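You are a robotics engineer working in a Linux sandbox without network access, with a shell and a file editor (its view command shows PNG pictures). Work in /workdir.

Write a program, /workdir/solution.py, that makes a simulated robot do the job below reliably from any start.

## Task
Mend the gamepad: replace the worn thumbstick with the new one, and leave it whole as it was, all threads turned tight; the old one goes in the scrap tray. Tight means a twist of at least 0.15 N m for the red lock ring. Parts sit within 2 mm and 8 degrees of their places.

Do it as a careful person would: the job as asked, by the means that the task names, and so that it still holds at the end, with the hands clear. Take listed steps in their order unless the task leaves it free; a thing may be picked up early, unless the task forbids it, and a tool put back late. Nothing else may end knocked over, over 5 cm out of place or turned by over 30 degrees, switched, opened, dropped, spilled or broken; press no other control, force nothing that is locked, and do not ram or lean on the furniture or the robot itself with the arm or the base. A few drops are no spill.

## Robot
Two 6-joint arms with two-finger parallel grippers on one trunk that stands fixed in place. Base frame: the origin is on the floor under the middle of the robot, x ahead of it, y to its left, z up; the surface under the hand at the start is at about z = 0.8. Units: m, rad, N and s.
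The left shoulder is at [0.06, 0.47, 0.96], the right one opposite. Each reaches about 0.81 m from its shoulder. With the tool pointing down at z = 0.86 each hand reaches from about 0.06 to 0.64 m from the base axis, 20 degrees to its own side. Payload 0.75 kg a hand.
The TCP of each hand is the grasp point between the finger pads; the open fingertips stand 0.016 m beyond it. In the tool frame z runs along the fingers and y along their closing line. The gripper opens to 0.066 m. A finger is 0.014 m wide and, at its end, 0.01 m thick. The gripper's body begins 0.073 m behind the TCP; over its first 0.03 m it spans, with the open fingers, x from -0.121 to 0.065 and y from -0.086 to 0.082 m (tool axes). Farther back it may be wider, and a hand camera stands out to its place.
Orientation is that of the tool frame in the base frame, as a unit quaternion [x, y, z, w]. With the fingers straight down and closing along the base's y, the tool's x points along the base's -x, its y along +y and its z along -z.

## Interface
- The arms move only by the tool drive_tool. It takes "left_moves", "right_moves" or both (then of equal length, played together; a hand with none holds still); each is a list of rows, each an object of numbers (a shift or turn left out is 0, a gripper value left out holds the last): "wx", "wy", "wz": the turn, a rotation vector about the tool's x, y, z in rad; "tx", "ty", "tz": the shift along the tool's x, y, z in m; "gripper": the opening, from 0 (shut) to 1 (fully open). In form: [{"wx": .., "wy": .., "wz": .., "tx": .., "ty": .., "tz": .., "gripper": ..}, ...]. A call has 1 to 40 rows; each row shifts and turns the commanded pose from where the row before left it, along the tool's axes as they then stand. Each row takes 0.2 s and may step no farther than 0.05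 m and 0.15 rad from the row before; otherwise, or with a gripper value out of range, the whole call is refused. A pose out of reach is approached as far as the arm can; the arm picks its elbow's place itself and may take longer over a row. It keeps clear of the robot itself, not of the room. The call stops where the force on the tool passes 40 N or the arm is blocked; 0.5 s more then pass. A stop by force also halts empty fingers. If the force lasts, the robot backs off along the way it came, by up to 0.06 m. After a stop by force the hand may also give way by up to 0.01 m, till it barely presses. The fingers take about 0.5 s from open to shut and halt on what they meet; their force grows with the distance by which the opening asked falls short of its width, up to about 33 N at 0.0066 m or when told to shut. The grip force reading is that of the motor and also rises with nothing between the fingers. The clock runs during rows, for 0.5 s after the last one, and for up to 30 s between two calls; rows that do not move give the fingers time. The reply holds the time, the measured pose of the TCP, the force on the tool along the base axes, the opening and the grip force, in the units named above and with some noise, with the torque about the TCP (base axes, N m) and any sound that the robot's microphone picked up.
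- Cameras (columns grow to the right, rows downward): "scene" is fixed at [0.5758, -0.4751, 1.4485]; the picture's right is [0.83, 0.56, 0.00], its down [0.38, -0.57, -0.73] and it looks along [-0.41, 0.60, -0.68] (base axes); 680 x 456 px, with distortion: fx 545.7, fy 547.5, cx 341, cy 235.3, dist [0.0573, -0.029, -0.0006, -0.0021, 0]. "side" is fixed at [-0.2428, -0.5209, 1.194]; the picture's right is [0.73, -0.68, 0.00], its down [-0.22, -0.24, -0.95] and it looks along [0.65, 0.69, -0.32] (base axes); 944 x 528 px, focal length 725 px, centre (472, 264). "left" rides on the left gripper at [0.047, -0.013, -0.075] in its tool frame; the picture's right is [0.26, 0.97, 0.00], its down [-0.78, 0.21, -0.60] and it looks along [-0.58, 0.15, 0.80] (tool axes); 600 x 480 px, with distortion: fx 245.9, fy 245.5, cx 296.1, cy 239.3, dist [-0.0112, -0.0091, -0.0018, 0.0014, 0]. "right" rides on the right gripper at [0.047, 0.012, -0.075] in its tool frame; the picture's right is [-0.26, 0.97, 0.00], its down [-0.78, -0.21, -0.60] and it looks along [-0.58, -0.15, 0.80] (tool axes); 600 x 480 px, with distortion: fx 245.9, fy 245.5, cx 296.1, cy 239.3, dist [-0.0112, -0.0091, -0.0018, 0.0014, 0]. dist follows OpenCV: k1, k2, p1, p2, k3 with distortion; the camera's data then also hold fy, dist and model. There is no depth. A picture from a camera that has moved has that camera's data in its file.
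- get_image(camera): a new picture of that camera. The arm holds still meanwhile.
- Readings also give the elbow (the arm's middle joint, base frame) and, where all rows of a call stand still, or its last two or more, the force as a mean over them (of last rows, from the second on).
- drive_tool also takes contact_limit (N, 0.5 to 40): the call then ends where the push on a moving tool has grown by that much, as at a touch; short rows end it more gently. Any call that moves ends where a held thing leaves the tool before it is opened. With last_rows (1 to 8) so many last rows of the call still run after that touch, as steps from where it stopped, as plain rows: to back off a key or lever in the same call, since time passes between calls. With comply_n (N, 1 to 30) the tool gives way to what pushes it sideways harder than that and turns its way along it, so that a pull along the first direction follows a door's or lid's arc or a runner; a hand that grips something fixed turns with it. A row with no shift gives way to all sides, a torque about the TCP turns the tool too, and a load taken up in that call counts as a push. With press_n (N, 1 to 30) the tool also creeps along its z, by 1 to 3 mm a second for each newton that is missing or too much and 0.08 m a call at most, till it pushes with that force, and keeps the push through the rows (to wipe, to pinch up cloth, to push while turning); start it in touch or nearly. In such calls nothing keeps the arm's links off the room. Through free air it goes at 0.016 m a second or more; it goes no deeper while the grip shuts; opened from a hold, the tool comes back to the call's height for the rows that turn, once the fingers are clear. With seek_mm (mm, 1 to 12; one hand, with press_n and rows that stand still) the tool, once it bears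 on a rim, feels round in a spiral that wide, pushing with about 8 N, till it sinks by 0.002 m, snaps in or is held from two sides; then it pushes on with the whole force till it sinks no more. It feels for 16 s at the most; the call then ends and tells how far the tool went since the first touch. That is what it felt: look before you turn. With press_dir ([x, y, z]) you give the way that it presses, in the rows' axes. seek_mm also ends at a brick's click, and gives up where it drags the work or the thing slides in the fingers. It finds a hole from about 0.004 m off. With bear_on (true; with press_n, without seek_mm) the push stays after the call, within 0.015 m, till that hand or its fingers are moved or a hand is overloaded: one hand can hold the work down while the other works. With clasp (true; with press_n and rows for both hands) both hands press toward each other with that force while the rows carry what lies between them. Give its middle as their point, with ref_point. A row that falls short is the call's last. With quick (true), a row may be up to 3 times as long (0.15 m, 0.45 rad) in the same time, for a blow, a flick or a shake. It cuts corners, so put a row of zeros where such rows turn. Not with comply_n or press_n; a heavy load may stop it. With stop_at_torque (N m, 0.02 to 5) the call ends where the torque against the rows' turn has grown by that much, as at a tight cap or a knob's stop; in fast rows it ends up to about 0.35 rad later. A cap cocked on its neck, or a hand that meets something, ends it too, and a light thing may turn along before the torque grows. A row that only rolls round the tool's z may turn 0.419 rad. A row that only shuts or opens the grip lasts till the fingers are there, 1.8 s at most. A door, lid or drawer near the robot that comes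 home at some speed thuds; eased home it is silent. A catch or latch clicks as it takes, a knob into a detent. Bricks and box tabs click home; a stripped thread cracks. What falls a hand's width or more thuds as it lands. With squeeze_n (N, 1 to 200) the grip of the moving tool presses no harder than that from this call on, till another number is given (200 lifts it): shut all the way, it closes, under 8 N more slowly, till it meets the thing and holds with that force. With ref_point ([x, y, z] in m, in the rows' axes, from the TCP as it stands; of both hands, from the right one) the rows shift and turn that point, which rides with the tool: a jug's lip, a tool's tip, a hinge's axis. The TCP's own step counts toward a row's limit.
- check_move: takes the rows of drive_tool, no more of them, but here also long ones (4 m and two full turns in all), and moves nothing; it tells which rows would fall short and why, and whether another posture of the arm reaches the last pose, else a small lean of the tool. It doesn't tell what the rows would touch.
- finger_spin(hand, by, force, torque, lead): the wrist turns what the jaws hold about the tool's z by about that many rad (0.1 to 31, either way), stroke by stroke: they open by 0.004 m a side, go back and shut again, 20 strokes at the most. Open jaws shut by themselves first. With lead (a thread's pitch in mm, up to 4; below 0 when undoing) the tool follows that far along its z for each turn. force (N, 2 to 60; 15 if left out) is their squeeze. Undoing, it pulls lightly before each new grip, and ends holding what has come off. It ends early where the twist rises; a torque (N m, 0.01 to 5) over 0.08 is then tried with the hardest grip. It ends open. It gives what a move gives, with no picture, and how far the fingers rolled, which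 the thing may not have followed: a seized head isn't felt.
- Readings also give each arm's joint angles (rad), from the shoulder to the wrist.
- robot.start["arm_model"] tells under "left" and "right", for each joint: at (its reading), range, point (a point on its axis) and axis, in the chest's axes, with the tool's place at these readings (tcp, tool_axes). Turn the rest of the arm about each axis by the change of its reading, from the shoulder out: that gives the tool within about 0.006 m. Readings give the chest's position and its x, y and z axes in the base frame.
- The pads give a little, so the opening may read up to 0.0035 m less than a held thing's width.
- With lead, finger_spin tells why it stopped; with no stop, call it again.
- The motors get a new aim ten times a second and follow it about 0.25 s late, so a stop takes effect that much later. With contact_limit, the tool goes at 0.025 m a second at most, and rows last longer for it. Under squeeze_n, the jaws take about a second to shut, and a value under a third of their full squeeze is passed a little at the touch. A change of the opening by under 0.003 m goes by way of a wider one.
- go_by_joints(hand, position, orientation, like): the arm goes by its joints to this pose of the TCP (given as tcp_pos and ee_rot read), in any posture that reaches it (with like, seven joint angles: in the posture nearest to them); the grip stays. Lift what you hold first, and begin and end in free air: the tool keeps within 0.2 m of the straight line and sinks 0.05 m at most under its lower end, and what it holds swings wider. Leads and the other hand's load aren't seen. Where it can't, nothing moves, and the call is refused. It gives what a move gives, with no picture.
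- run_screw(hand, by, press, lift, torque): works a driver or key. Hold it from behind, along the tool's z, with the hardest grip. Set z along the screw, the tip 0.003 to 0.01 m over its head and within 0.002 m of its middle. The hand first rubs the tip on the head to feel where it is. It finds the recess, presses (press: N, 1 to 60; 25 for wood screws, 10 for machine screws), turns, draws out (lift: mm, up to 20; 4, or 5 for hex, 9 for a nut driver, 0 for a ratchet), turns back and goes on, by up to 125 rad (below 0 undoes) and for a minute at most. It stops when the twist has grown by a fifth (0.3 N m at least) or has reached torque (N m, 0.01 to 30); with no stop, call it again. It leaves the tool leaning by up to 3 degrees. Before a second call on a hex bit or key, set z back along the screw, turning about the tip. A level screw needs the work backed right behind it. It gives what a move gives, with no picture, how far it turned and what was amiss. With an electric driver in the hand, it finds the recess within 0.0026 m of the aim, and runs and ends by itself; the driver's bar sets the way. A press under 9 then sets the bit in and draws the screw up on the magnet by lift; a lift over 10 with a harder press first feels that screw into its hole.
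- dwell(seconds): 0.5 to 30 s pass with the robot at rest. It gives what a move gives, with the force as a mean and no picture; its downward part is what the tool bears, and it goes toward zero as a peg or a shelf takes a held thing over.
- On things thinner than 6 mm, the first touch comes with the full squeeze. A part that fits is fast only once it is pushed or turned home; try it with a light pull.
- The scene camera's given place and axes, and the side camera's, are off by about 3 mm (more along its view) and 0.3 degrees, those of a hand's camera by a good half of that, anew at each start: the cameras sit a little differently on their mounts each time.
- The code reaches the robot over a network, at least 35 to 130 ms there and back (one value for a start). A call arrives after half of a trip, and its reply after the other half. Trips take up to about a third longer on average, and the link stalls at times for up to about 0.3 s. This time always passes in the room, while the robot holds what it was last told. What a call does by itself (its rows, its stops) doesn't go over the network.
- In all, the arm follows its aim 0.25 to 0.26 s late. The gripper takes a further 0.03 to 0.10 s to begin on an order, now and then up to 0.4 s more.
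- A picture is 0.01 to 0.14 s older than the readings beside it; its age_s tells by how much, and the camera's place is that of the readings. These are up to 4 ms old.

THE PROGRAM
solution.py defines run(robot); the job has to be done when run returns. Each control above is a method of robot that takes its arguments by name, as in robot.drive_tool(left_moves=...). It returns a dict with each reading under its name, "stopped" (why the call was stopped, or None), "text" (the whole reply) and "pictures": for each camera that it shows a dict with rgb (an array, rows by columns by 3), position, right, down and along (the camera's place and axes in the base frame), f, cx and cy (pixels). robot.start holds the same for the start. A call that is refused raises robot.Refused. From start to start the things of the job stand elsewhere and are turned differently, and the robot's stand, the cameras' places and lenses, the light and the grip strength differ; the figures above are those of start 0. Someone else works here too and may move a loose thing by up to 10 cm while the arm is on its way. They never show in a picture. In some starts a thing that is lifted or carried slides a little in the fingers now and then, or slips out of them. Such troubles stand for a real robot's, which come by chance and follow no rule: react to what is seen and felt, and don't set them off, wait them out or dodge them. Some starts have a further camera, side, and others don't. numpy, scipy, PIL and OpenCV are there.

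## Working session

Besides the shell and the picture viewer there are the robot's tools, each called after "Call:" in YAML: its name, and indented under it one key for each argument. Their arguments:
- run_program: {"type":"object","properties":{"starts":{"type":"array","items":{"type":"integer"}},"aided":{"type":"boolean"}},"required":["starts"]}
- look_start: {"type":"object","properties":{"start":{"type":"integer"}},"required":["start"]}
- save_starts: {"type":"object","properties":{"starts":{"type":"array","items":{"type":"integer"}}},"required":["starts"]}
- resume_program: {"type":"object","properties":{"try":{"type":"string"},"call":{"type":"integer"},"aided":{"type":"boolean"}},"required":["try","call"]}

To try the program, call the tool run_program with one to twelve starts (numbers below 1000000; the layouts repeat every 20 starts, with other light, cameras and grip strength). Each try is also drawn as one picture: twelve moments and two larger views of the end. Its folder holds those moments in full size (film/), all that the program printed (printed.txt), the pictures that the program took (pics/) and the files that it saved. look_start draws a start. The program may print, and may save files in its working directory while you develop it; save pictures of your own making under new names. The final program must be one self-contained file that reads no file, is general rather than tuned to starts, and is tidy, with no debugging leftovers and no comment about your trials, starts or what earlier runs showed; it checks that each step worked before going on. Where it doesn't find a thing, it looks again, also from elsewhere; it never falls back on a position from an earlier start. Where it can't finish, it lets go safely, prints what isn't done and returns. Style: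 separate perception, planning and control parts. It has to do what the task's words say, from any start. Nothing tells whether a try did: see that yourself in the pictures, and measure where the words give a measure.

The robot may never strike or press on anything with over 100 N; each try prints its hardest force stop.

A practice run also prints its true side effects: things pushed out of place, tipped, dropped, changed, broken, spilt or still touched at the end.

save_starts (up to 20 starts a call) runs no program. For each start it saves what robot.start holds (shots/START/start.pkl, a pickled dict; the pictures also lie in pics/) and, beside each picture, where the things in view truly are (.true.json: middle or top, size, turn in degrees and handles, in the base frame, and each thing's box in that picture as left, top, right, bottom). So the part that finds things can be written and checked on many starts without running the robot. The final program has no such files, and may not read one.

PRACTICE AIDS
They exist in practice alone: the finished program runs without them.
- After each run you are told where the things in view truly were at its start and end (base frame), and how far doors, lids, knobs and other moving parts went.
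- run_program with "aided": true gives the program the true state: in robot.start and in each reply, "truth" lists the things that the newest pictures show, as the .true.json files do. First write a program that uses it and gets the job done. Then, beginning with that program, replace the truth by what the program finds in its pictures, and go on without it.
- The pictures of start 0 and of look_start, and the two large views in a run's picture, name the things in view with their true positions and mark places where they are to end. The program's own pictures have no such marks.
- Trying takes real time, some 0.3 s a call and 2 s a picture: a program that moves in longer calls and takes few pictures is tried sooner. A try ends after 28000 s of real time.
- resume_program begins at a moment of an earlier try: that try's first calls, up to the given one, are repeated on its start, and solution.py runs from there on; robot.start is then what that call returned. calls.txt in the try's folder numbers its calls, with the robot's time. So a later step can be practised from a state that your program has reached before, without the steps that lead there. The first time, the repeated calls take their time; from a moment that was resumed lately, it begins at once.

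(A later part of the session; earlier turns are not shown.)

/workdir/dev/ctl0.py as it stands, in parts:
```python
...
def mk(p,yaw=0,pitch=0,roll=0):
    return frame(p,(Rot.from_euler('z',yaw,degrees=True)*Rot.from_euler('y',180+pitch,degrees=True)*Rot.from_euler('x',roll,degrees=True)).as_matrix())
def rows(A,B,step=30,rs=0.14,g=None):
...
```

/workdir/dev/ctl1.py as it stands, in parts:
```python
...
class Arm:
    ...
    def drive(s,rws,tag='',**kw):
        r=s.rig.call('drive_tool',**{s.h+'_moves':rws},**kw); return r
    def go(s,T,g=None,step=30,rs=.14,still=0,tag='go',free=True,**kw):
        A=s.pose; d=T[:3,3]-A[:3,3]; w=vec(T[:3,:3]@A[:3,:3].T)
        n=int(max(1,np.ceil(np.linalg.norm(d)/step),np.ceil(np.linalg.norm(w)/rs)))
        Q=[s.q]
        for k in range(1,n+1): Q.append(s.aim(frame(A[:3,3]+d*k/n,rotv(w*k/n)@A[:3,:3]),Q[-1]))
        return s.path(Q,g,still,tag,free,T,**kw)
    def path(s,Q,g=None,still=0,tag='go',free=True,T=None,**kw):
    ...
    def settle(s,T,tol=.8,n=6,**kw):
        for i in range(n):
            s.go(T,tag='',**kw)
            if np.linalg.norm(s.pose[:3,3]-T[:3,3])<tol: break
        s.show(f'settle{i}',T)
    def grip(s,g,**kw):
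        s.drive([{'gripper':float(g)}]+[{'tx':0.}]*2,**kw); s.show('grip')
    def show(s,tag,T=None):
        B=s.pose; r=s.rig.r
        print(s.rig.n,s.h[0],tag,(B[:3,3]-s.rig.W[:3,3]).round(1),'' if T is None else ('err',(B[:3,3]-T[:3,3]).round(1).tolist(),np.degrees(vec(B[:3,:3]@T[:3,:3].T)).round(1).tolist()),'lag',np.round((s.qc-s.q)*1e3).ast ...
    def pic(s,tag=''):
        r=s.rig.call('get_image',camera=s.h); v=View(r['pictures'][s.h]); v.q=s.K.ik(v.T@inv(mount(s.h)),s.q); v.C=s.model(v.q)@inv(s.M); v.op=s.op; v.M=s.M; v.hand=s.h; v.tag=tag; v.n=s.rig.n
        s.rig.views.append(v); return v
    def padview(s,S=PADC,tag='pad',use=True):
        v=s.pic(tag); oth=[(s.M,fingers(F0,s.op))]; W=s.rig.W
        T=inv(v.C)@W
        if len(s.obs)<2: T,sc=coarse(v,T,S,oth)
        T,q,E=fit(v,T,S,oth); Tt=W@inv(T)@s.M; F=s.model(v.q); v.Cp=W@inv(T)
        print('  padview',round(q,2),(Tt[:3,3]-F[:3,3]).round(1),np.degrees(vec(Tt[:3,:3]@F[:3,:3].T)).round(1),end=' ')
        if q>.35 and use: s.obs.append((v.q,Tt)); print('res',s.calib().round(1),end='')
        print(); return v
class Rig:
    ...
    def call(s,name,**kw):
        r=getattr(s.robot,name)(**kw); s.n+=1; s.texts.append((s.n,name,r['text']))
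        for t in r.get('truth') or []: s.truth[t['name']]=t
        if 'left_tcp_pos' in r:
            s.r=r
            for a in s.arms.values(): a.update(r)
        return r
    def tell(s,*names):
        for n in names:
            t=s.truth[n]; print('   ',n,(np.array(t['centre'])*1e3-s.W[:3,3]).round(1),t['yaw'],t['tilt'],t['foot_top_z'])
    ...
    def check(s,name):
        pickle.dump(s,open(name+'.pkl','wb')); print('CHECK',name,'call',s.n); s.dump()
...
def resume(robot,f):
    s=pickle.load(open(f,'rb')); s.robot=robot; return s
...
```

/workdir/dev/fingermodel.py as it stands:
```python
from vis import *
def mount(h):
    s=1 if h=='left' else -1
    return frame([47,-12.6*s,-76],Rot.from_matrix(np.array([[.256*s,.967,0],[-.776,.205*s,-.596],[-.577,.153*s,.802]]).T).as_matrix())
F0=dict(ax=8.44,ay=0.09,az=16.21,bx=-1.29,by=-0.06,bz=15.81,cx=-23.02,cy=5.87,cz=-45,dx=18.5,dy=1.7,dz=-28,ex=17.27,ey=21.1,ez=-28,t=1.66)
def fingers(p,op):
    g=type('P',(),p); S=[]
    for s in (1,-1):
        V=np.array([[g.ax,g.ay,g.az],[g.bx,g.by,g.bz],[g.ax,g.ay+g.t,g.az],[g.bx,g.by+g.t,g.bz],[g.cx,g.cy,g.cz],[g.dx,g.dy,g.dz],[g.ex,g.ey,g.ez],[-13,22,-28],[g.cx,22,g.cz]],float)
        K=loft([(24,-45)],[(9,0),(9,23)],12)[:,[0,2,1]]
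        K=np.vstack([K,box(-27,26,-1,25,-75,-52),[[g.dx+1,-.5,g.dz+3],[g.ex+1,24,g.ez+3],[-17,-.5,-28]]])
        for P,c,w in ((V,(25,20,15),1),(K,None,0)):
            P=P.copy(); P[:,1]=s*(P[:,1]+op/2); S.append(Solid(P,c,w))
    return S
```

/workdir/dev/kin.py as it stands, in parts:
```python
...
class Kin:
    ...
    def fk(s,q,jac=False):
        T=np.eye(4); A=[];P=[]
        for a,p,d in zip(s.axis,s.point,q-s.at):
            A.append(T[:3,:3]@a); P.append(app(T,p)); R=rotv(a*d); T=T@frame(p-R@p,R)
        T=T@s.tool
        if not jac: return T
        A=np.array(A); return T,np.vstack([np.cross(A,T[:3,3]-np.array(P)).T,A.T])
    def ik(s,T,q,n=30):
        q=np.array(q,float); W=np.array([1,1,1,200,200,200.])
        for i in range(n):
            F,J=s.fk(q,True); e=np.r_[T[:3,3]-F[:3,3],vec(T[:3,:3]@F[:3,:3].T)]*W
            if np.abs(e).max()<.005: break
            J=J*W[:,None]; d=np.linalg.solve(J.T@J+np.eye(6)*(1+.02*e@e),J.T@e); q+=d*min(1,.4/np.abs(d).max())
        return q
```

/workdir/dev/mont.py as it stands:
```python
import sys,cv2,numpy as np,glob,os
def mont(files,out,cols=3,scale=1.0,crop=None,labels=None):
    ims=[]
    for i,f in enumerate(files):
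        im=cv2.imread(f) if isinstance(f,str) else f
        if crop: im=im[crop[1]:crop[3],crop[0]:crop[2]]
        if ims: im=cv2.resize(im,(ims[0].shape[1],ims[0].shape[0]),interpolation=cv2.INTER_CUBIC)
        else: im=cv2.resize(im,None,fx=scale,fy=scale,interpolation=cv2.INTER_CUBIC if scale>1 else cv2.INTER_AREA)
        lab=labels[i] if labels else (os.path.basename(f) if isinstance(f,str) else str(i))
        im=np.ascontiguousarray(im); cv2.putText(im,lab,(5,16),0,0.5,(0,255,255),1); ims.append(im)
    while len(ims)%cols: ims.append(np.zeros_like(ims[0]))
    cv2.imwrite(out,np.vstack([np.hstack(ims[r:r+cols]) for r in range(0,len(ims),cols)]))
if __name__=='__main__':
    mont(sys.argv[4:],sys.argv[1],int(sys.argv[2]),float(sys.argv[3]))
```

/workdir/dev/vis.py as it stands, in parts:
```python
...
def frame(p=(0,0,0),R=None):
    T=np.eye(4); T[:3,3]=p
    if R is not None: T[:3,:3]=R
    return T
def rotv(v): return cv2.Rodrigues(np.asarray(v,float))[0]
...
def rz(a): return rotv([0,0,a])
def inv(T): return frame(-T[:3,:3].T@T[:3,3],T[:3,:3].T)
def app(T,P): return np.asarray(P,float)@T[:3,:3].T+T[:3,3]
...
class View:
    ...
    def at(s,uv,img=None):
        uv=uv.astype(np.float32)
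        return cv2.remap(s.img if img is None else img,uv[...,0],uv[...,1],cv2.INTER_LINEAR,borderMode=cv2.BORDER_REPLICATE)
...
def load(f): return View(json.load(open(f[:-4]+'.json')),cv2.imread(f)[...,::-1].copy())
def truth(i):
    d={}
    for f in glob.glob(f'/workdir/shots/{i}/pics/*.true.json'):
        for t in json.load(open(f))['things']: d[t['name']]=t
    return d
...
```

View /workdir/pics/a.png

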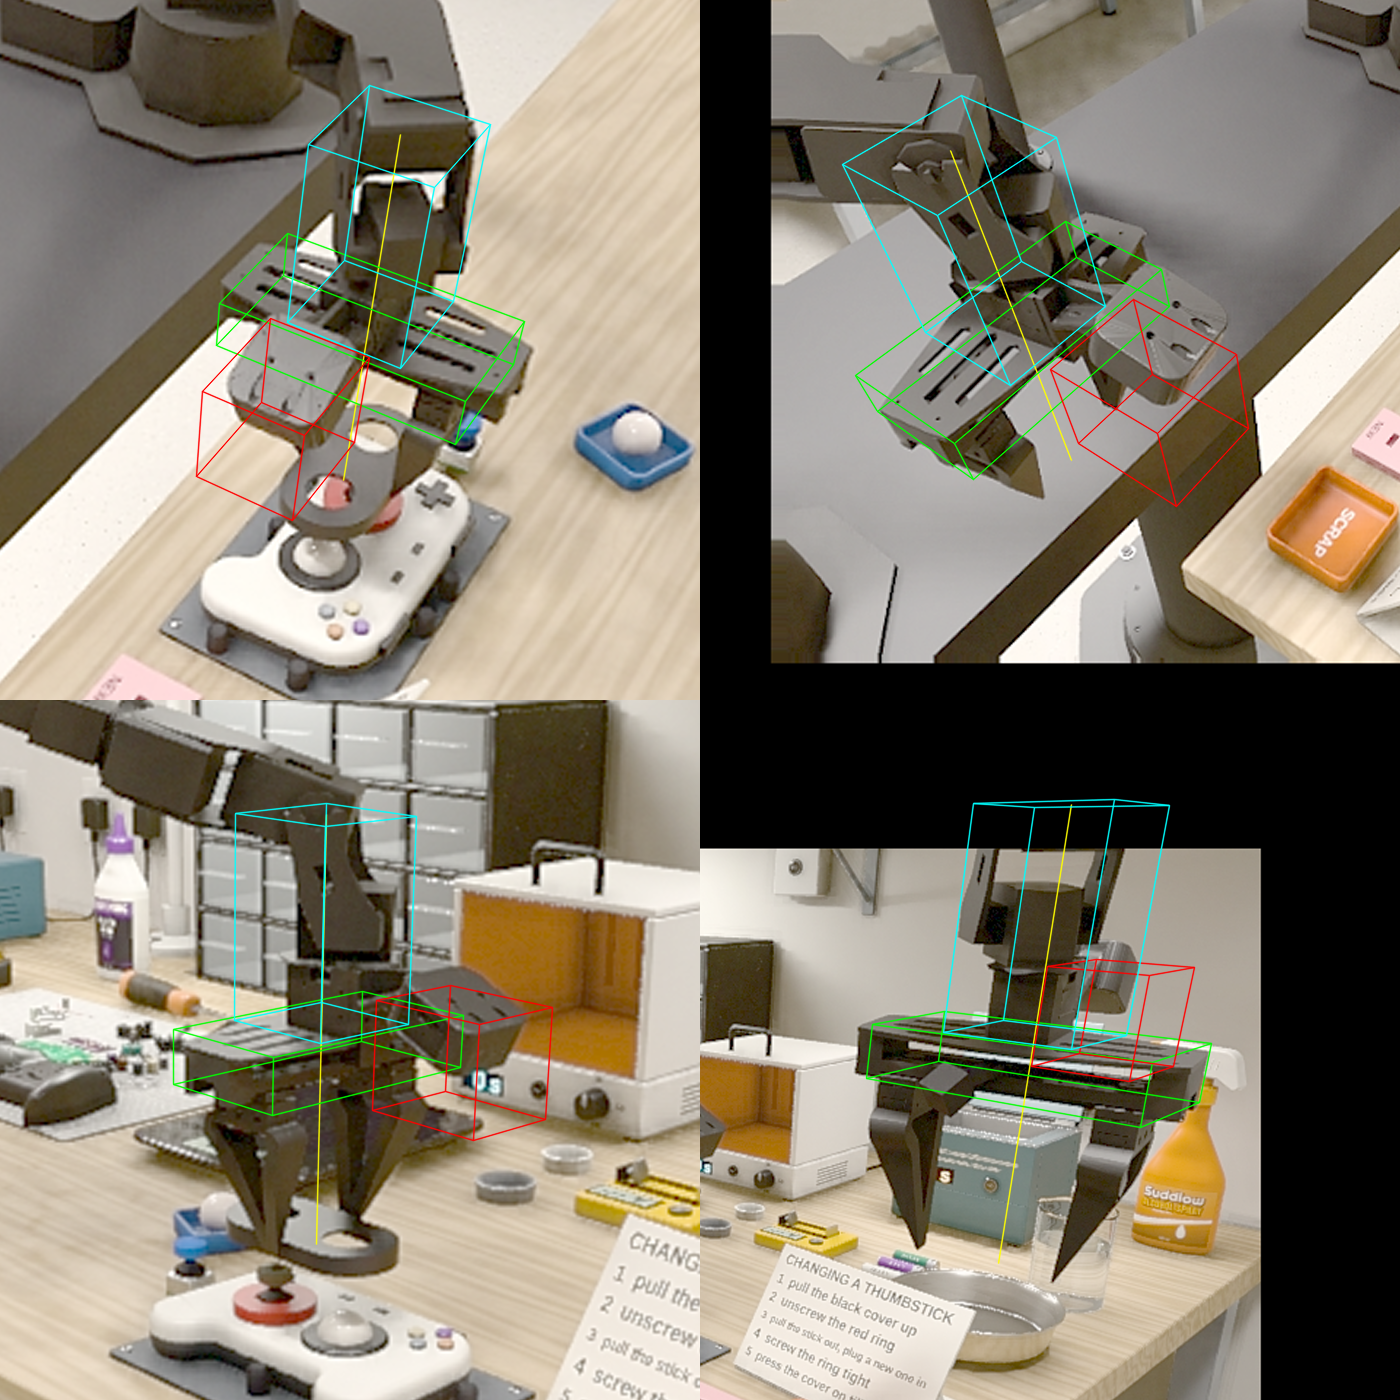

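```bash
cd /workdir/dev; cat > plan0.py <<'E'
from ctl1 import *
def hand_boxes(op):
    h=op/2
    B=[(-36,36,-76,76,-102,-72),(-112,-30,-25,25,-138,-85),(30,65,-28,28,-95,-68),(-35,35,-35,35,-215,-100)]
    for x0,x1,t,z0,z1 in [(-4,10,5.5,8,16),(-7,12,9,0,8),(-12,15,15,-14,0),(-18,19,22,-28,-14),(-27,33,25,-72,-28)]:
        B+=[(x0,x1,h,h+t,z0,z1),(x0,x1,-h-t,-h,z0,z1)]
    return np.array(B,float)
def skin(B,step=14):
    out=[]
    for b in B:
        ax=[np.linspace(b[2*i],b[2*i+1],max(2,int(np.ceil((b[2*i+1]-b[2*i])/step))+1)) for i in range(3)]
        G=np.stack(np.meshgrid(*ax,indexing='ij'),-1); m=np.ones(G.shape[:3],bool); m[1:-1,1:-1,1:-1]=False; out.append(G[m])
    return np.vstack(out)
def dist(P,B):
    d=np.maximum(B[None,:,0::2]-P[:,None],P[:,None]-B[None,:,1::2])
    return np.where(d.max(2)>0,np.linalg.norm(np.maximum(d,0),axis=2),d.max(2)).min()
def lean(p,az,tilt,spin):
    """tool leaning by tilt toward azimuth az; spin 0: bracket (-x) on the upper side"""
    return frame(p,rz(np.radians(az))@rotv([0,np.radians(tilt),0])@np.diag([1,-1,-1.])@rz(np.radians(spin)))
def reach(K,T):
    sh=K.point[1]; w=app(T,[0,0,-200]); d=w-sh; a0=K.at[0]-np.arctan2(*(K.tool[:2,3]-sh[:2])[::-1]); best=None
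    q=K.at.copy(); q[0]=a0+np.arctan2(d[1],d[0]); q[1:]=[.5,1.3,0,1.,0]
    for j6 in (0,2.,-2.):
        q[5]=j6; r=K.ik(T,q,40); F=K.fk(r); r[5]=(r[5]+np.pi)%(2*np.pi)-np.pi
        if np.linalg.norm(F[:3,3]-T[:3,3])<.1 and np.linalg.norm(F[:3,:3]-T[:3,:3])<.01: return r,np.linalg.norm(d)
    return None,np.linalg.norm(d)
if __name__=='__main__':
    S=pickle.load(open('../shots/0/start.pkl','rb')); K={h:Kin(S,h) for h in ('left','right')}
    for h in K: print(h,K[h].range.round(2).tolist(),K[h].point.round(0).tolist(),K[h].axis.round(2).tolist(),K[h].at)
    for c in [(413,195),(363,95),(313,-5),(413,-5),(313,195)]:
        o=np.array([*c,800.]); azr=np.degrees(np.arctan2(-470-c[1],60-c[0])); azl=np.degrees(np.arctan2(470-c[1],60-c[0]))
        print(c,'az',round(azr),round(azl))
        for tilt in (20,30,40,50,60,70):
            T=lean(o+[0,26,60],azr,tilt,0); q,d=reach(K['right'],T)
            res=[]
            for lt in (30,45,60):
              for la in (90,azl):
                for sp in (0,45,-45,90,-90):
                    H=lean(o+[-8,55,31],la,lt,sp)@frame([-3.6,0,-16]); P=app(H,skin(hand_boxes(0)))
                    if reach(K['left'],H)[0] is None: continue
                    res.append((round(dist(app(inv(T),P),hand_boxes(30))),round(P[skin(hand_boxes(0))[:,2]<-25,2].min()-800),lt,round(la),sp))
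            print('  right pull tilt',tilt,round(d),None if q is None else q.round(2),sorted([r for r in res if r[1]>30])[::-1][:4])
E
python plan0.py
```

```text
left [[-3.05, 3.05], [-1.82, 1.22], [0.03, 3.11], [-3.05, 3.05], [-1.83, 2.2], [-3.05, 3.05]] [[60.0, 470.0, 912.0], [60.0, 470.0, 960.0], [131.0, 409.0, 1251.0], [283.0, 280.0, 1260.0], [359.0, 215.0, 1264.0], [358.0, 216.0, 1160.0]] [[0.0, 0.0, -1.0], [0.65, 0.76, 0.0], [0.65, 0.76, 0.0], [-0.76, 0.65, -0.04], [0.65, 0.76, 0.0], [0.01, -0.01, 1.0]] [ 0.705  0.114  1.413 -0.001  1.63   0.701]
right [[-3.05, 3.05], [-1.82, 1.22], [0.03, 3.11], [-3.05, 3.05], [-1.83, 2.2], [-3.05, 3.05]] [[60.0, -470.0, 912.0], [60.0, -470.0, 960.0], [137.0, -330.0, 1221.0], [233.0, -156.0, 1239.0], [281.0, -69.0, 1249.0], [280.0, -70.0, 1144.0]] [[0.0, 0.0, 1.0], [-0.88, 0.48, 0.0], [-0.88, 0.48, 0.0], [0.48, 0.87, 0.09], [-0.88, 0.48, 0.0], [-0.01, -0.01, -1.0]] [1.068 0.353 1.126 0.001 1.679 1.068]
(413, 195) az -118 142
  right pull tilt 20 713 None [(2, 39, 45, 90, 90), (2, 39, 45, 90, -90), (-1, 35, 45, 90, 45), (-3, 35, 45, 90, -45)]
  right pull tilt 30 680 None [(11, 39, 45, 90, 90), (11, 39, 45, 90, -90), (7, 35, 45, 90, -45), (6, 35, 45, 90, 45)]
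  right pull tilt 40 650 None [(10, 39, 45, 90, -90), (9, 39, 45, 90, 90), (7, 35, 45, 90, -45), (6, 35, 45, 90, 45)]
  right pull tilt 50 624 None [(9, 39, 45, 90, -90), (7, 41, 45, 90, 0), (7, 39, 45, 90, 90), (6, 35, 45, 90, 45)]
  right pull tilt 60 603 [ 1.1   1.28  0.38 -0.04  0.43  0.05] [(8, 39, 45, 90, -90), (7, 41, 45, 90, 0), (7, 39, 45, 90, 90), (4, 57, 30, 90, -90)]
  right pull tilt 70 589 [ 1.1   1.2   0.66 -0.31  0.06  0.32] [(8, 39, 45, 90, -90), (7, 41, 45, 90, 0), (7, 39, 45, 90, 90), (4, 57, 30, 90, -90)]
(363, 95) az -118 129
  right pull tilt 20 602 [ 1.1   1.13  0.4  -0.01  1.26  0.02] [(3, 39, 45, 90, 90), (2, 39, 45, 90, -90), (-1, 35, 45, 90, 45), (-3, 35, 45, 90, -45)]
  right pull tilt 30 569 [ 1.1   0.9   0.89 -0.01  0.82  0.03] [(11, 39, 45, 90, 90), (11, 39, 45, 90, -90), (7, 35, 45, 90, -45), (6, 35, 45, 90, 45)]
  right pull tilt 40 538 [ 1.1   0.81  1.15 -0.03  0.49  0.04] [(10, 39, 45, 90, -90), (9, 39, 45, 90, 90), (7, 35, 45, 90, -45), (6, 35, 45, 90, 45)]
  right pull tilt 50 512 [ 1.1   0.76  1.32 -0.1   0.19  0.11] [(9, 39, 45, 90, -90), (7, 41, 45, 90, 0), (7, 39, 45, 90, 90), (6, 35, 45, 129, -45)]
  right pull tilt 60 491 [ 1.1   0.76  1.45  0.2  -0.11 -0.19] [(8, 39, 45, 90, -90), (7, 41, 45, 90, 0), (7, 39, 45, 90, 90), (5, 39, 45, 129, -90)]
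  right pull tilt 70 477 [ 1.1   0.79  1.52  0.06 -0.39 -0.05] [(8, 39, 45, 90, -90), (7, 41, 45, 90, 0), (7, 39, 45, 90, 90), (4, 57, 30, 90, -90)]
(313, -5) az -119 118
  right pull tilt 20 492 [ 1.1   0.58  1.44 -0.01  0.77  0.03] [(3, 39, 45, 90, 90), (2, 39, 45, 90, -90), (-1, 35, 45, 90, 45), (-3, 35, 45, 90, -45)]
  right pull tilt 30 458 [ 1.1   0.51  1.62 -0.03  0.49  0.05] [(11, 39, 45, 90, -90), (10, 39, 45, 90, 90), (7, 35, 45, 90, -45), (6, 35, 45, 90, 45)]
  right pull tilt 40 427 [ 1.1   0.47  1.77 -0.09  0.2   0.11] [(10, 39, 45, 90, -90), (9, 39, 45, 90, 90), (8, 35, 45, 118, -45), (7, 39, 45, 118, 90)]
  right pull tilt 50 400 [ 1.1   0.47  1.89  0.26 -0.09 -0.24] [(8, 39, 45, 90, -90), (7, 41, 45, 90, 0), (7, 39, 45, 90, 90), (7, 35, 45, 118, -45)]
  right pull tilt 60 379 [ 1.11  0.49  1.98  0.08 -0.38 -0.05] [(8, 39, 45, 90, -90), (7, 39, 45, 118, -90), (7, 39, 45, 90, 90), (6, 41, 45, 90, 0)]
  right pull tilt 70 366 [ 1.11  0.55  2.04  0.05 -0.67 -0.03] [(8, 39, 45, 90, -90), (7, 41, 45, 90, 0), (7, 39, 45, 90, 90), (6, 39, 45, 118, 90)]
(413, -5) az -127 127
  right pull tilt 20 544 [ 0.95  0.76  1.11 -0.01  0.92  0.03] [(-1, 39, 45, 90, -90), (-2, 35, 45, 90, 45), (-4, 35, 45, 90, -45), (-5, 39, 45, 90, 90)]
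  right pull tilt 30 510 [ 0.95  0.67  1.33 -0.03  0.62  0.05] [(9, 39, 45, 90, -90), (8, 39, 45, 90, 90), (5, 35, 45, 90, -45), (4, 35, 45, 90, 45)]
  right pull tilt 40 479 [ 0.95  0.61  1.51 -0.07  0.32  0.09] [(8, 39, 45, 90, -90), (7, 39, 45, 90, 90), (4, 39, 45, 127, -90), (4, 35, 45, 90, 45)]
  right pull tilt 50 453 [ 0.96  0.59  1.65 -0.78  0.04  0.8 ] [(6, 39, 45, 90, 90), (6, 39, 45, 90, -90), (5, 41, 45, 90, 0), (4, 39, 45, 127, 90)]
  right pull tilt 60 432 [ 0.96  0.61  1.75  0.12 -0.26 -0.1 ] [(6, 39, 45, 90, 90), (5, 41, 45, 90, 0), (5, 39, 45, 127, 90), (5, 39, 45, 90, -90)]
  right pull tilt 70 418 [ 0.96  0.65  1.81  0.07 -0.54 -0.05] [(6, 39, 45, 90, 90), (6, 39, 45, 90, -90), (5, 41, 45, 90, 0), (5, 39, 45, 127, 90)]
(313, 195) az -111 133
  right pull tilt 20 673 None [(2, 39, 45, 90, 90), (2, 39, 45, 90, -90), (-1, 35, 45, 90, 45), (-1, 35, 45, 90, -45)]
  right pull tilt 30 640 None [(12, 39, 45, 90, 90), (12, 39, 45, 90, -90), (9, 35, 45, 90, 45), (9, 35, 45, 90, -45)]
  right pull tilt 40 610 None [(11, 39, 45, 90, 90), (11, 39, 45, 90, -90), (8, 35, 45, 90, 45), (8, 35, 45, 90, -45)]
  right pull tilt 50 584 [ 1.22  1.06  0.74 -0.03  0.47  0.03] [(10, 39, 45, 90, -90), (9, 39, 45, 90, 90), (8, 41, 45, 90, 0), (8, 35, 45, 90, -45)]
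  right pull tilt 60 563 [ 1.22  1.    0.95 -0.1   0.14  0.1 ] [(10, 39, 45, 90, -90), (9, 39, 45, 90, 90), (8, 41, 45, 90, 0), (6, 57, 30, 90, -90)]
  right pull tilt 70 549 [ 1.22  1.    1.07  0.11 -0.15 -0.1 ] [(10, 39, 45, 90, -90), (9, 39, 45, 90, 90), (8, 41, 45, 90, 0), (6, 57, 30, 90, -90)]
```

```bash
cd /workdir; python - <<'E'
import sys; sys.path.insert(0,'dev')
from vis import *
for i in range(20):
    t=truth(i); c=np.array(t['black oval cover']['centre'])*1e3
    f=lambda n:(np.round(np.array(t[n]['centre'])*1e3-c)[:2].astype(int).tolist(),t[n]['yaw']) if n in t else None
    print(i,c[:2],'new',f('new thumbstick'),t['new thumbstick']['tilt'],'blk',f('spare part block'),'tray',f('scrap tray'),'card',f('repair card'),'blue',f('blue parts tray'),'dish',f('steel parts dish'),'scale',f('kitchen scale'))
E
cat >> dev/ctl1.py <<'E'
KP=np.array([43,265,227,10.4,37,10.4])
def push(s,F,n=5):
    _,J=s.K.fk(s.q+s.x[:6]*1e-3,True); d=J[:3].T@np.array(F,float)/1e3/KP
    qc=s.qc+d; rws=[]; C=s.cmd
    for k in range(1,n+1):
        N=s.K.fk(s.qc+d*k/n); rws+=rows(C,N); C=N
    s.drive(rws); s.cmd=C; s.qc=qc; s.show('push')
Arm.push=push
E
cat > solution.py <<'E'
import sys; sys.path.insert(0,'/workdir/dev')
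from plan0 import *
def run(robot):
    R=resume(robot,'/workdir/runs/011_start0/atstick.pkl'); L=R.arms['left']; Rt=R.arms['right']; o=R.W[:3,3]
    c=o+[0,26.8,0]
    L.go(mk(c+[0,0,100],-90),step=10); L.go(mk(c+[0,170,150],90))
    az=-118
    Rt.go(lean(o+[-60,-150,170],az,15,0))
    for p,t,sp in [((-20,-40,130),15,0),((-10,-20,100),25,40),((-10,-20,100),25,-40),((-10,-30,75),35,0)]:
        Rt.go(lean(o+p,az,t,sp)); Rt.padview(PADN)
    H=lambda z: lean(o+[-12,-54,z],az,40,0)@frame([-8.4,0,-16])
    Rt.go(H(60),g=0); Rt.go(H(38),step=8); Rt.go(H(29),step=2,free=False); Rt.push([0,0,-15]); Rt.pic('hold')
    R.call('get_image',camera='scene')
    L.go(mk(c+[0,3,100],90)); L.settle(mk(c+[0,3,76],90)); L.go(mk(c+[0,3,63],90),step=4); L.pic('atstick');  R.call('get_image',camera='side'); R.call('get_image',camera='scene')
    R.check('atstick')
    L.grip(0,squeeze_n=30); L.pic('gripped')
    T=L.pose
    for dz in (1,2,4,6,8,10,12,16,22,30,45):
        L.go(frame([0,0,dz])@T,step=2,tag=f'up{dz}',free=False)
        if dz in (4,8,12,22,45): L.pic('old held'); R.tell('worn thumbstick','white gamepad')
        if R.truth['white gamepad']['tilt']>4: break
    Rt.pic('socket')
    R.check('pulled')
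E
```

```text
0 [363.  95.] new ([21, 121], 3.0) 0 blk ([-38, -152], -90.0) tray ([-31, -248], -90.0) card ([81, -212], -97.0) blue ([107, 190], -114.0) dish ([237, -225], -90.0) scale ([287, 295], -90.0)
1 [313.  95.] new ([-93, -98], -125.0) 0 blk ([-38, -152], -90.0) tray ([-31, -248], -90.0) card ([91, -204], -84.0) blue ([20, 211], -95.0) dish ([237, -225], -90.0) scale None
2 [313.  95.] new ([13, -160], 124.0) 90 blk ([-38, -152], -90.0) tray ([-31, -248], -90.0) card ([83, -210], -92.0) blue ([33, 216], -64.0) dish ([237, -225], -90.0) scale ([287, 295], -90.0)
3 [413. 195.] new ([-26, -114], 93.0) 0 blk ([-38, -152], -90.0) tray ([-31, -248], -90.0) card ([86, -208], -92.0) blue ([107, 179], -118.0) dish ([237, -225], -90.0) scale None
4 [413.  45.] new ([-71, -116], -45.0) 0 blk ([-38, -152], -90.0) tray ([-31, -248], -90.0) card ([91, -205], -90.0) blue ([84, 154], -89.0) dish ([237, -225], -90.0) scale None
5 [313.  45.] new ([-76, -44], -165.0) 0 blk ([-38, -152], -90.0) tray ([-31, -248], -90.0) card ([89, -210], -83.0) blue ([124, 99], -102.0) dish ([237, -225], -90.0) scale None
6 [363.  -5.] new ([-84, 19], -87.0) 0 blk ([-38, -152], -90.0) tray ([-31, -248], -90.0) card ([90, -205], -87.0) blue ([41, 188], -71.0) dish ([237, -225], -90.0) scale None
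7 [313. 145.] new ([-80, -60], 49.0) 0 blk ([-38, -152], -90.0) tray ([-31, -248], -90.0) card ([74, -217], -90.0) blue ([117, 116], -87.0) dish ([237, -225], -90.0) scale None
8 [313.  45.] new ([-58, -145], -80.0) 0 blk ([-58, -145], -80.0) tray ([-31, -248], -90.0) card ([91, -205], -90.0) blue ([48, 143], -103.0) dish ([237, -225], -90.0) scale None
9 [363.  95.] new ([21, 128], 54.0) 0 blk ([-38, -152], -90.0) tray ([-31, -248], -90.0) card ([82, -204], -86.0) blue ([-1, 197], -102.0) dish ([237, -225], -90.0) scale ([287, 295], -90.0)
10 [313.  95.] new ([-66, -113], 125.0) 0 blk ([-38, -152], -90.0) tray ([-31, -248], -90.0) card ([94, -207], -92.0) blue ([127, 90], -114.0) dish ([237, -225], -90.0) scale None
11 [413.  95.] new ([136, -39], -82.0) 0 blk ([-38, -152], -90.0) tray ([-31, -248], -90.0) card ([88, -212], -84.0) blue ([104, 187], -56.0) dish ([237, -225], -90.0) scale ([287, 295], -90.0)
12 [313.  45.] new ([-98, -204], 134.0) 0 blk ([-38, -152], -90.0) tray ([-31, -248], -90.0) card ([98, -220], -90.0) blue ([88, 189], -105.0) dish ([237, -225], -90.0) scale None
13 [313.  -5.] new ([63, 128], 174.0) 0 blk ([-38, -152], -90.0) tray ([-31, -248], -90.0) card ([86, -223], -84.0) blue ([127, 86], -87.0) dish ([237, -225], -90.0) scale ([287, 295], -90.0)
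14 [363. 195.] new ([-96, -116], 32.0) 0 blk ([-38, -152], -90.0) tray ([-31, -248], -90.0) card ([89, -207], -91.0) blue ([20, 206], -115.0) dish ([237, -225], -90.0) scale ([287, 295], -90.0)
15 [313.  95.] new ([111, -53], 56.0) 0 blk ([-38, -152], -90.0) tray ([-31, -248], -90.0) card ([89, -220], -91.0) blue ([77, 145], -108.0) dish ([237, -225], -90.0) scale None
16 [413. 145.] new ([-52, -187], -23.0) 90 blk ([-22, -148], -111.0) tray ([-31, -250], -89.0) card ([86, -210], -89.0) blue ([128, 100], -119.0) dish ([237, -225], -90.0) scale ([287, 295], -90.0)
17 [313.  -5.] new ([102, -57], 47.0) 0 blk ([-38, -152], -90.0) tray ([-31, -248], -90.0) card ([91, -209], -93.0) blue ([40, 224], -110.0) dish ([237, -225], -90.0) scale ([287, 295], -90.0)
18 [363.  45.] new ([-79, -86], -73.0) 0 blk ([-38, -152], -90.0) tray ([-31, -248], -90.0) card ([82, -221], -90.0) blue ([94, 167], -94.0) dish ([237, -225], -90.0) scale ([287, 295], -90.0)
19 [313.  95.] new ([-42, -101], -167.0) 56 blk ([-52, -143], -95.0) tray ([-31, -248], -90.0) card ([91, -222], -93.0) blue ([131, 114], -96.0) dish ([237, -225], -90.0) scale ([287, 295], -90.0)
```

Call:
resume_program:
  try: "011_start0"
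  call: 121
  aided: true

```text
start 0: the program ran to its end; ended at 196 s after 46 calls; force stops 0; side effects: pad body is still touched; pad worn is still touched; picture: runs/012_start0/film.png
truly, at the start (base frame, m): new thumbstick middle [0.384, 0.216, 0.82], turned 3.0 degrees; red lock ring middle [0.363, 0.121, 0.835], turned -90.0 degrees; black oval cover middle [0.363, 0.095, 0.837], turned -90.0 degrees; worn thumbstick middle [0.363, 0.121, 0.836], turned -90.0 degrees; pad scrap top [0.332, -0.153, 0.804], turned -90.0 degrees; spare part block middle [0.325, -0.057, 0.806], turned -90.0 degrees; scrap tray middle [0.332, -0.153, 0.811], turned -90.0 degrees; white gamepad middle [0.367, 0.095, 0.826], turned -90.0 degrees; repair card middle [0.444, -0.117, 0.85], turned -97.0 degrees; white trackball middle [0.47, 0.285, 0.818], turned -114.0 degrees; blue parts tray middle [0.47, 0.285, 0.808], turned -114.0 degrees; kitchen scale tare button middle [0.564, 0.335, 0.819], slid to -0.0 (shut 0.0, open 0.002); grey resin ball cup middle [0.67, 0.22, 0.806], turned -90.0 degrees; steel parts dish middle [0.6, -0.13, 0.821], turned -90.0 degrees; kitchen scale middle [0.65, 0.39, 0.809], turned -90.0 degrees; cell tester key middle [0.688, 0.092, 0.818], slid to -0.0 (shut 0.0, open 0.002)
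truly, at the end (base frame, m): new thumbstick middle [0.384, 0.216, 0.82], turned 3.0 degrees; red lock ring middle [0.271, 0.134, 0.804], turned -53.0 degrees; black oval cover middle [0.489, 0.147, 0.806], turned -90.0 degrees; worn thumbstick middle [0.364, 0.119, 0.883], turned -90.0 degrees; pad scrap top [0.332, -0.153, 0.804], turned -90.0 degrees; white gamepad middle [0.366, 0.094, 0.826], turned -90.0 degrees; spare part block middle [0.325, -0.057, 0.806], turned -90.0 degrees; repair card middle [0.444, -0.117, 0.85], turned -97.0 degrees; scrap tray middle [0.332, -0.153, 0.811], turned -90.0 degrees; white trackball middle [0.47, 0.285, 0.818], turned -114.0 degrees; blue parts tray middle [0.47, 0.285, 0.808], turned -114.0 degrees; steel parts dish middle [0.6, -0.13, 0.821], turned -90.0 degrees; kitchen scale tare button middle [0.564, 0.335, 0.819], slid to -0.0 (shut 0.0, open 0.002); white battery cell middle [0.679, 0.0, 0.807], turned -90.0 degrees; grey resin ball cup middle [0.67, 0.22, 0.806], turned -90.0 degrees; cell tester key middle [0.688, 0.092, 0.818], slid to -0.0 (shut 0.0, open 0.002)
truly, parts that move: kitchen scale tare button slides from 0 (shut) to 2 (open) mm: -0 at the start, -0 to -0 on the way, -0 at the end; cell tester key slides from 0 (shut) to 2 (open) mm: -0 at the start, -0 to -0 on the way, -0 at the end; top drawer slides from 0 (shut) to 315 (open) mm: 0 at the start, 0 to 0 on the way, 0 at the end; sprung contact slides from 0 (shut) to 5 (open) mm: -0 at the start, -0 to -0 on the way, -0 at the end
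 3.1] [ 0.16  0.08 -0.02] op 32.9 0.1  
CHECK atstick call 148
149 l grip [-0.2 29.9 62. ]  lag [-5  8  3  8 -7 -2] F [ 0.2 -2.3  4.9] [ 0.15  0.02 -0.06] op 17.5 33.2  
151 l up1 [-0.7 29.9 62.2] ('err', [-0.5, 0.0, -0.8], [0.2, -0.0, 0.1]) lag [ -3 -18  -2   7   0  -6] F [ 4.  -4.3 -7.5] [-0.12 -0.02  0.06] op 17.5 32.9  
152 l up2 [-0.6 30.  63.2] ('err', [-0.4, 0.1, -0.8], [0.3, 0.1, -0.1]) lag [ -3 -20 -11  10  -5  -5] F [ -1.    1.8 -10.1] [-0.21 -0.09  0.09] op 17.5 33.0  
153 l up4 [-0.5 29.9 63.6] ('err', [-0.3, 0.0, -2.4], [0.3, 0.1, -0.1]) lag [ -4 -22  -8  10  -4  -2] F [ 7.6 -7.  -6.1] [0.2  0.23 0.04] op 17.5 32.8  
    worn thumbstick [ 0. 25. 38.] -90.0 0 [0.818, 0.858]
    white gamepad [ 3. -1. 26.] -90.0 0 [0.805, 0.847]
155 l up6 [-0.8 30.  65.1] ('err', [-0.6, 0.1, -2.9], [0.3, 0.2, -0.0]) lag [ -3 -23 -14   8   1  -3] F [ 2.4 -2.5 -9.5] [-0.02  0.04  0.  ] op 17.5 33.3  
156 l up8 [-0.8 30.  65.5] ('err', [-0.6, 0.1, -4.5], [0.3, 0.2, -0.0]) lag [ -2 -25 -16   5   5  -3] F [  3.6  -4.2 -10.6] [-0.14 -0.07  0.06] op 17.5 33.0  
    worn thumbstick [ 0. 25. 40.] -90.0 0 [0.819, 0.86]
    white gamepad [ 3. -1. 27.] -90.0 0 [0.805, 0.848]
158 l up10 [-0.2 28.8 71.8] ('err', [-0.0, -1.1, -0.2], [0.1, -0.1, -0.3]) lag [ -4 -19 -10   8  -1  -2] F [ 1.8 -1.7 -5.3] [-0.1  -0.06  0.02] op 17.5 32.9  {'heard': 'pop'}
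159 l up12 [-1.4 29.9 72.6] ('err', [-1.2, -0.0, -1.4], [0.4, 0.3, -0.3]) lag [ -4 -21   6   8  -6   0] F [ 5.2 -5.3 -3.7] [-0.06 -0.23 -0.01] op 17.5 32.8  
    worn thumbstick [-1. 25. 47.] -90.0 0 [0.827, 0.867]
    white gamepad [ 3. -1. 26.] -90.0 0 [0.805, 0.847]
161 l up16 [ 0.2 28.5 80.4] ('err', [0.4, -1.4, 2.4], [-0.2, -0.2, -0.1]) lag [ -3 -15  -8   5  -3   5] F [ 2.6 -4.8 -3. ] [ 0.11  0.14 -0.04] op 17.5 33.0  
162 l up22 [ 0.5 28.6 84. ] ('err', [0.7, -1.3, 0.0], [0.0, -0.0, -0.1]) lag [ -3 -21  -7   5  -3   1] F [ 0.7 -1.3 -4.9] [-0.15 -0.09  0.06] op 17.5 32.4  
    worn thumbstick [ 0. 24. 58.] -90.0 0 [0.838, 0.878]
    white gamepad [ 3. -1. 26.] -90.0 0 [0.805, 0.847]
164 l up30 [ 0.4 28.8 92.1] ('err', [0.6, -1.1, 0.1], [-0.2, -0.3, 0.0]) lag [ -2 -16 -14   6   6  -1] F [ 2.1 -1.6 -4.9] [-0.12 -0.06  0.01] op 17.5 33.2  
165 l up45 [  0.2  28.7 108.4] ('err', [0.4, -1.2, 1.4], [-0.1, -0.3, -0.1]) lag [ -3 -16 -10   7   0  -6] F [ 1.4 -1.1 -5.6] [-0.17 -0.08  0.02] op 17.5 32.9  
    worn thumbstick [ 1. 24. 82.] -90.0 0 [0.862, 0.903]
    white gamepad [ 3. -1. 26.] -90.0 0 [0.805, 0.847]
CHECK pulled call 167
```

```bash
cd /workdir; head -24 runs/012_start0/printed.txt | cut -c1-200; cd runs/012_start0/pics; ls *.png | tr '\n' ' '; cd /workdir; python dev/mont.py pics/a.png 3 1.0 $(ls runs/012_start0/pics/*right.png | tail -6) $(ls runs/012_start0/pics/*left.png | tail -1) $(ls runs/012_start0/pics/*scene.png | tail -1) $(ls runs/012_start0/pics/*side.png | tail -1)
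```

```text
122 l go [-0.7 27.  98.2] ('err', [-0.7, 0.2, -1.8], [0.4, 0.3, 0.0]) lag [ -3 -20 -10   6  -3  -2] F [ 1.3 -1.4 -4.4] [-0.08 -0.21 -0.03] op 32.9 0.1  
123 l go [  0.8 195.8 152.8] ('err', [0.8, -1.0, 2.8], [-0.2, -0.3, -0.3]) lag [ -3 -13   7  -1  -3   6] F [ 6.3 -4.6 -1.5] [-0.14 -0.09  0.05] op 32.9 0.1  
124 r go [ -59.9 -152.3  171.1] ('err', [0.1, -2.3, 1.1], [0.1, 0.5, -0.2]) lag [ 9 11 -8 -4 -8  2] F [-3.6 -6.9 -1.3] [-0.2   0.04  0.04] op 66.1 0.1  
125 r go [-21.6 -40.3 130.7] ('err', [-1.6, -0.3, 0.7], [-0.2, 0.1, 0.3]) lag [ 3  8 -6 -3 -5  6] F [ -5.7 -10.7  -1.7] [ 0.19 -0.05  0.03] op 66.1 0.0  
  padview 0.81 [-6.2  5.9  0.5] [ 1.5 -4.9  8. ] res [0.  0.1 0.  0.1 0.1 0. ]
127 r go [-11.1 -19.2  99. ] ('err', [-1.1, 0.8, -1.0], [-0.1, 0.3, 0.4]) lag [ -2   2  13 -10 -10   3] F [-0.2  1.3  2.8] [-0.13  0.14  0.02] op 66.1 0.0  
  padview 0.82 [ 3.3 -1.   0.8] [-0.2  0.4 -0.4] res [0.2 0.1 0.  0.5 0.9 0.7]
129 r go [ -9.5 -18.  100.4] ('err', [0.5, 2.0, 0.4], [0.3, 0.2, -0.6]) lag [ 4  0 -5 -5 -7 -3] F [-5.3 -9.3 -1.1] [ 0.15 -0.01 -0.05] op 66.1 0.0  
  padview 0.87 [1.6 2.4 1.1] [-0.3  0.4 -0.3] res [1.  0.4 0.5 0.9 1.3 1. ]
131 r go [-11.8 -32.9  67.6] ('err', [-1.8, -2.9, -7.4], [-1.1, 0.6, 0.5]) lag [  0 -26   4  -4  -6   3] F [ 6.4 11.3 -3.7] [-0.18  0.07  0.04] op 66.1 0.1  
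  padview 0.66 [ 1.7  2.  -0.2] [-0.5 -0.4 -0.1] res [0.9 0.4 0.6 1.3 1.3 1. ]
133 r go [-14.5 -59.2  73.1] ('err', [-0.7, -1.8, -4.6], [-0.2, 0.2, -0.4]) lag [ -2 -23   7   6  -6  -3] F [ 5.4  9.6 -3.7] [-0.21  0.06  0.05] op 0.0 25.9  
134 r go [-15.4 -56.5  56.5] ('err', [-1.6, 0.9, 0.8], [-0.0, 0.5, 0.2]) lag [ 0  6 12  6 -6 -3] F [0.3 1.1 3.2] [-0.22  0.08  0.06] op 0.0 26.0  
135 r go [-11.7 -56.2  48.7] ('err', [2.1, 1.2, 2.1], [0.2, -0.7, -0.2]) lag [ -1   6  12  31   1 -28] F [1.2 0.9 2.9] [-0.16  0.17 -0.03] op 0.0 25.8  
136 r push [-12.3 -58.2  47.1]  lag [  1  39  39  22  37 -17] F [ 6.1  9.6 16.1] [ 0.09 -0.15  0.05] op 0.0 25.9  
139 l go [-1.5 29.3 99.8] ('err', [-1.5, -0.5, -0.2], [-0.2, -0.1, -0.3]) lag [  0  15 -19   7   7   7] F [-6.2  5.8  0.6] [-0.06 -0.16 -0.05] op 32.9 0.2  
144 l settle4 [-0.7 30.  75.8] ('err', [-0.7, 0.2, -0.2], [0.1, 0.0, -0.0]) lag [-2 11 -4  0 -8  3] F [-1.5  1.4  1.8] [0.05 0.17 0.  ] op 32.9 0.0  
145 l go [ 0.1 30.  62.3] ('err', [0.1, 0.2, -0.7], [0.3, -0.2, -0.1]) lag [-4  8  4  8 -8 -2] F [ 0.1 -0.5  3.1] [ 0.16  0.08 -0.02] op 32.9 0.1  
CHECK atstick call 148
149 l grip [-0.2 29.9 62. ]  lag [-5  8  3  8 -7 -2] F [ 0.2 -2.3  4.9] [ 0.15  0.02 -0.06] op 17.5 33.2  
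151 l up1 [-0.7 29.9 62.2] ('err', [-0.5, 0.0, -0.8], [0.2, -0.0, 0.1]) lag [ -3 -18  -2   7   0  -6] F [ 4.  -4.3 -7.5] [-0.12 -0.02  0.06] op 17.5 32.9  
152 l up2 [-0.6 30.  63.2] ('err', [-0.4, 0.1, -0.8], [0.3, 0.1, -0.1]) lag [ -3 -20 -11  10  -5  -5] F [ -1.    1.8 -10.1] [-0.21 -0.09  0.09] op 17.5 33.0  
153 l up4 [-0.5 29.9 63.6] ('err', [-0.3, 0.0, -2.4], [0.3, 0.1, -0.1]) lag [ -4 -22  -8  10  -4  -2] F [ 7.6 -7.  -6.1] [0.2  0.23 0.04] op 17.5 32.8  
    worn thumbstick [ 0. 25. 38.] -90.0 0 [0.818, 0.858]
150_left.png 157_right.png 159_right.png 161_right.png 164_right.png 169_right.png 170_scene.png 178_left.png 179_side.png 180_scene.png 182_left.png 186_left.png 189_left.png 193_left.png 196_left.png 199_left.png 200_right.png 
```

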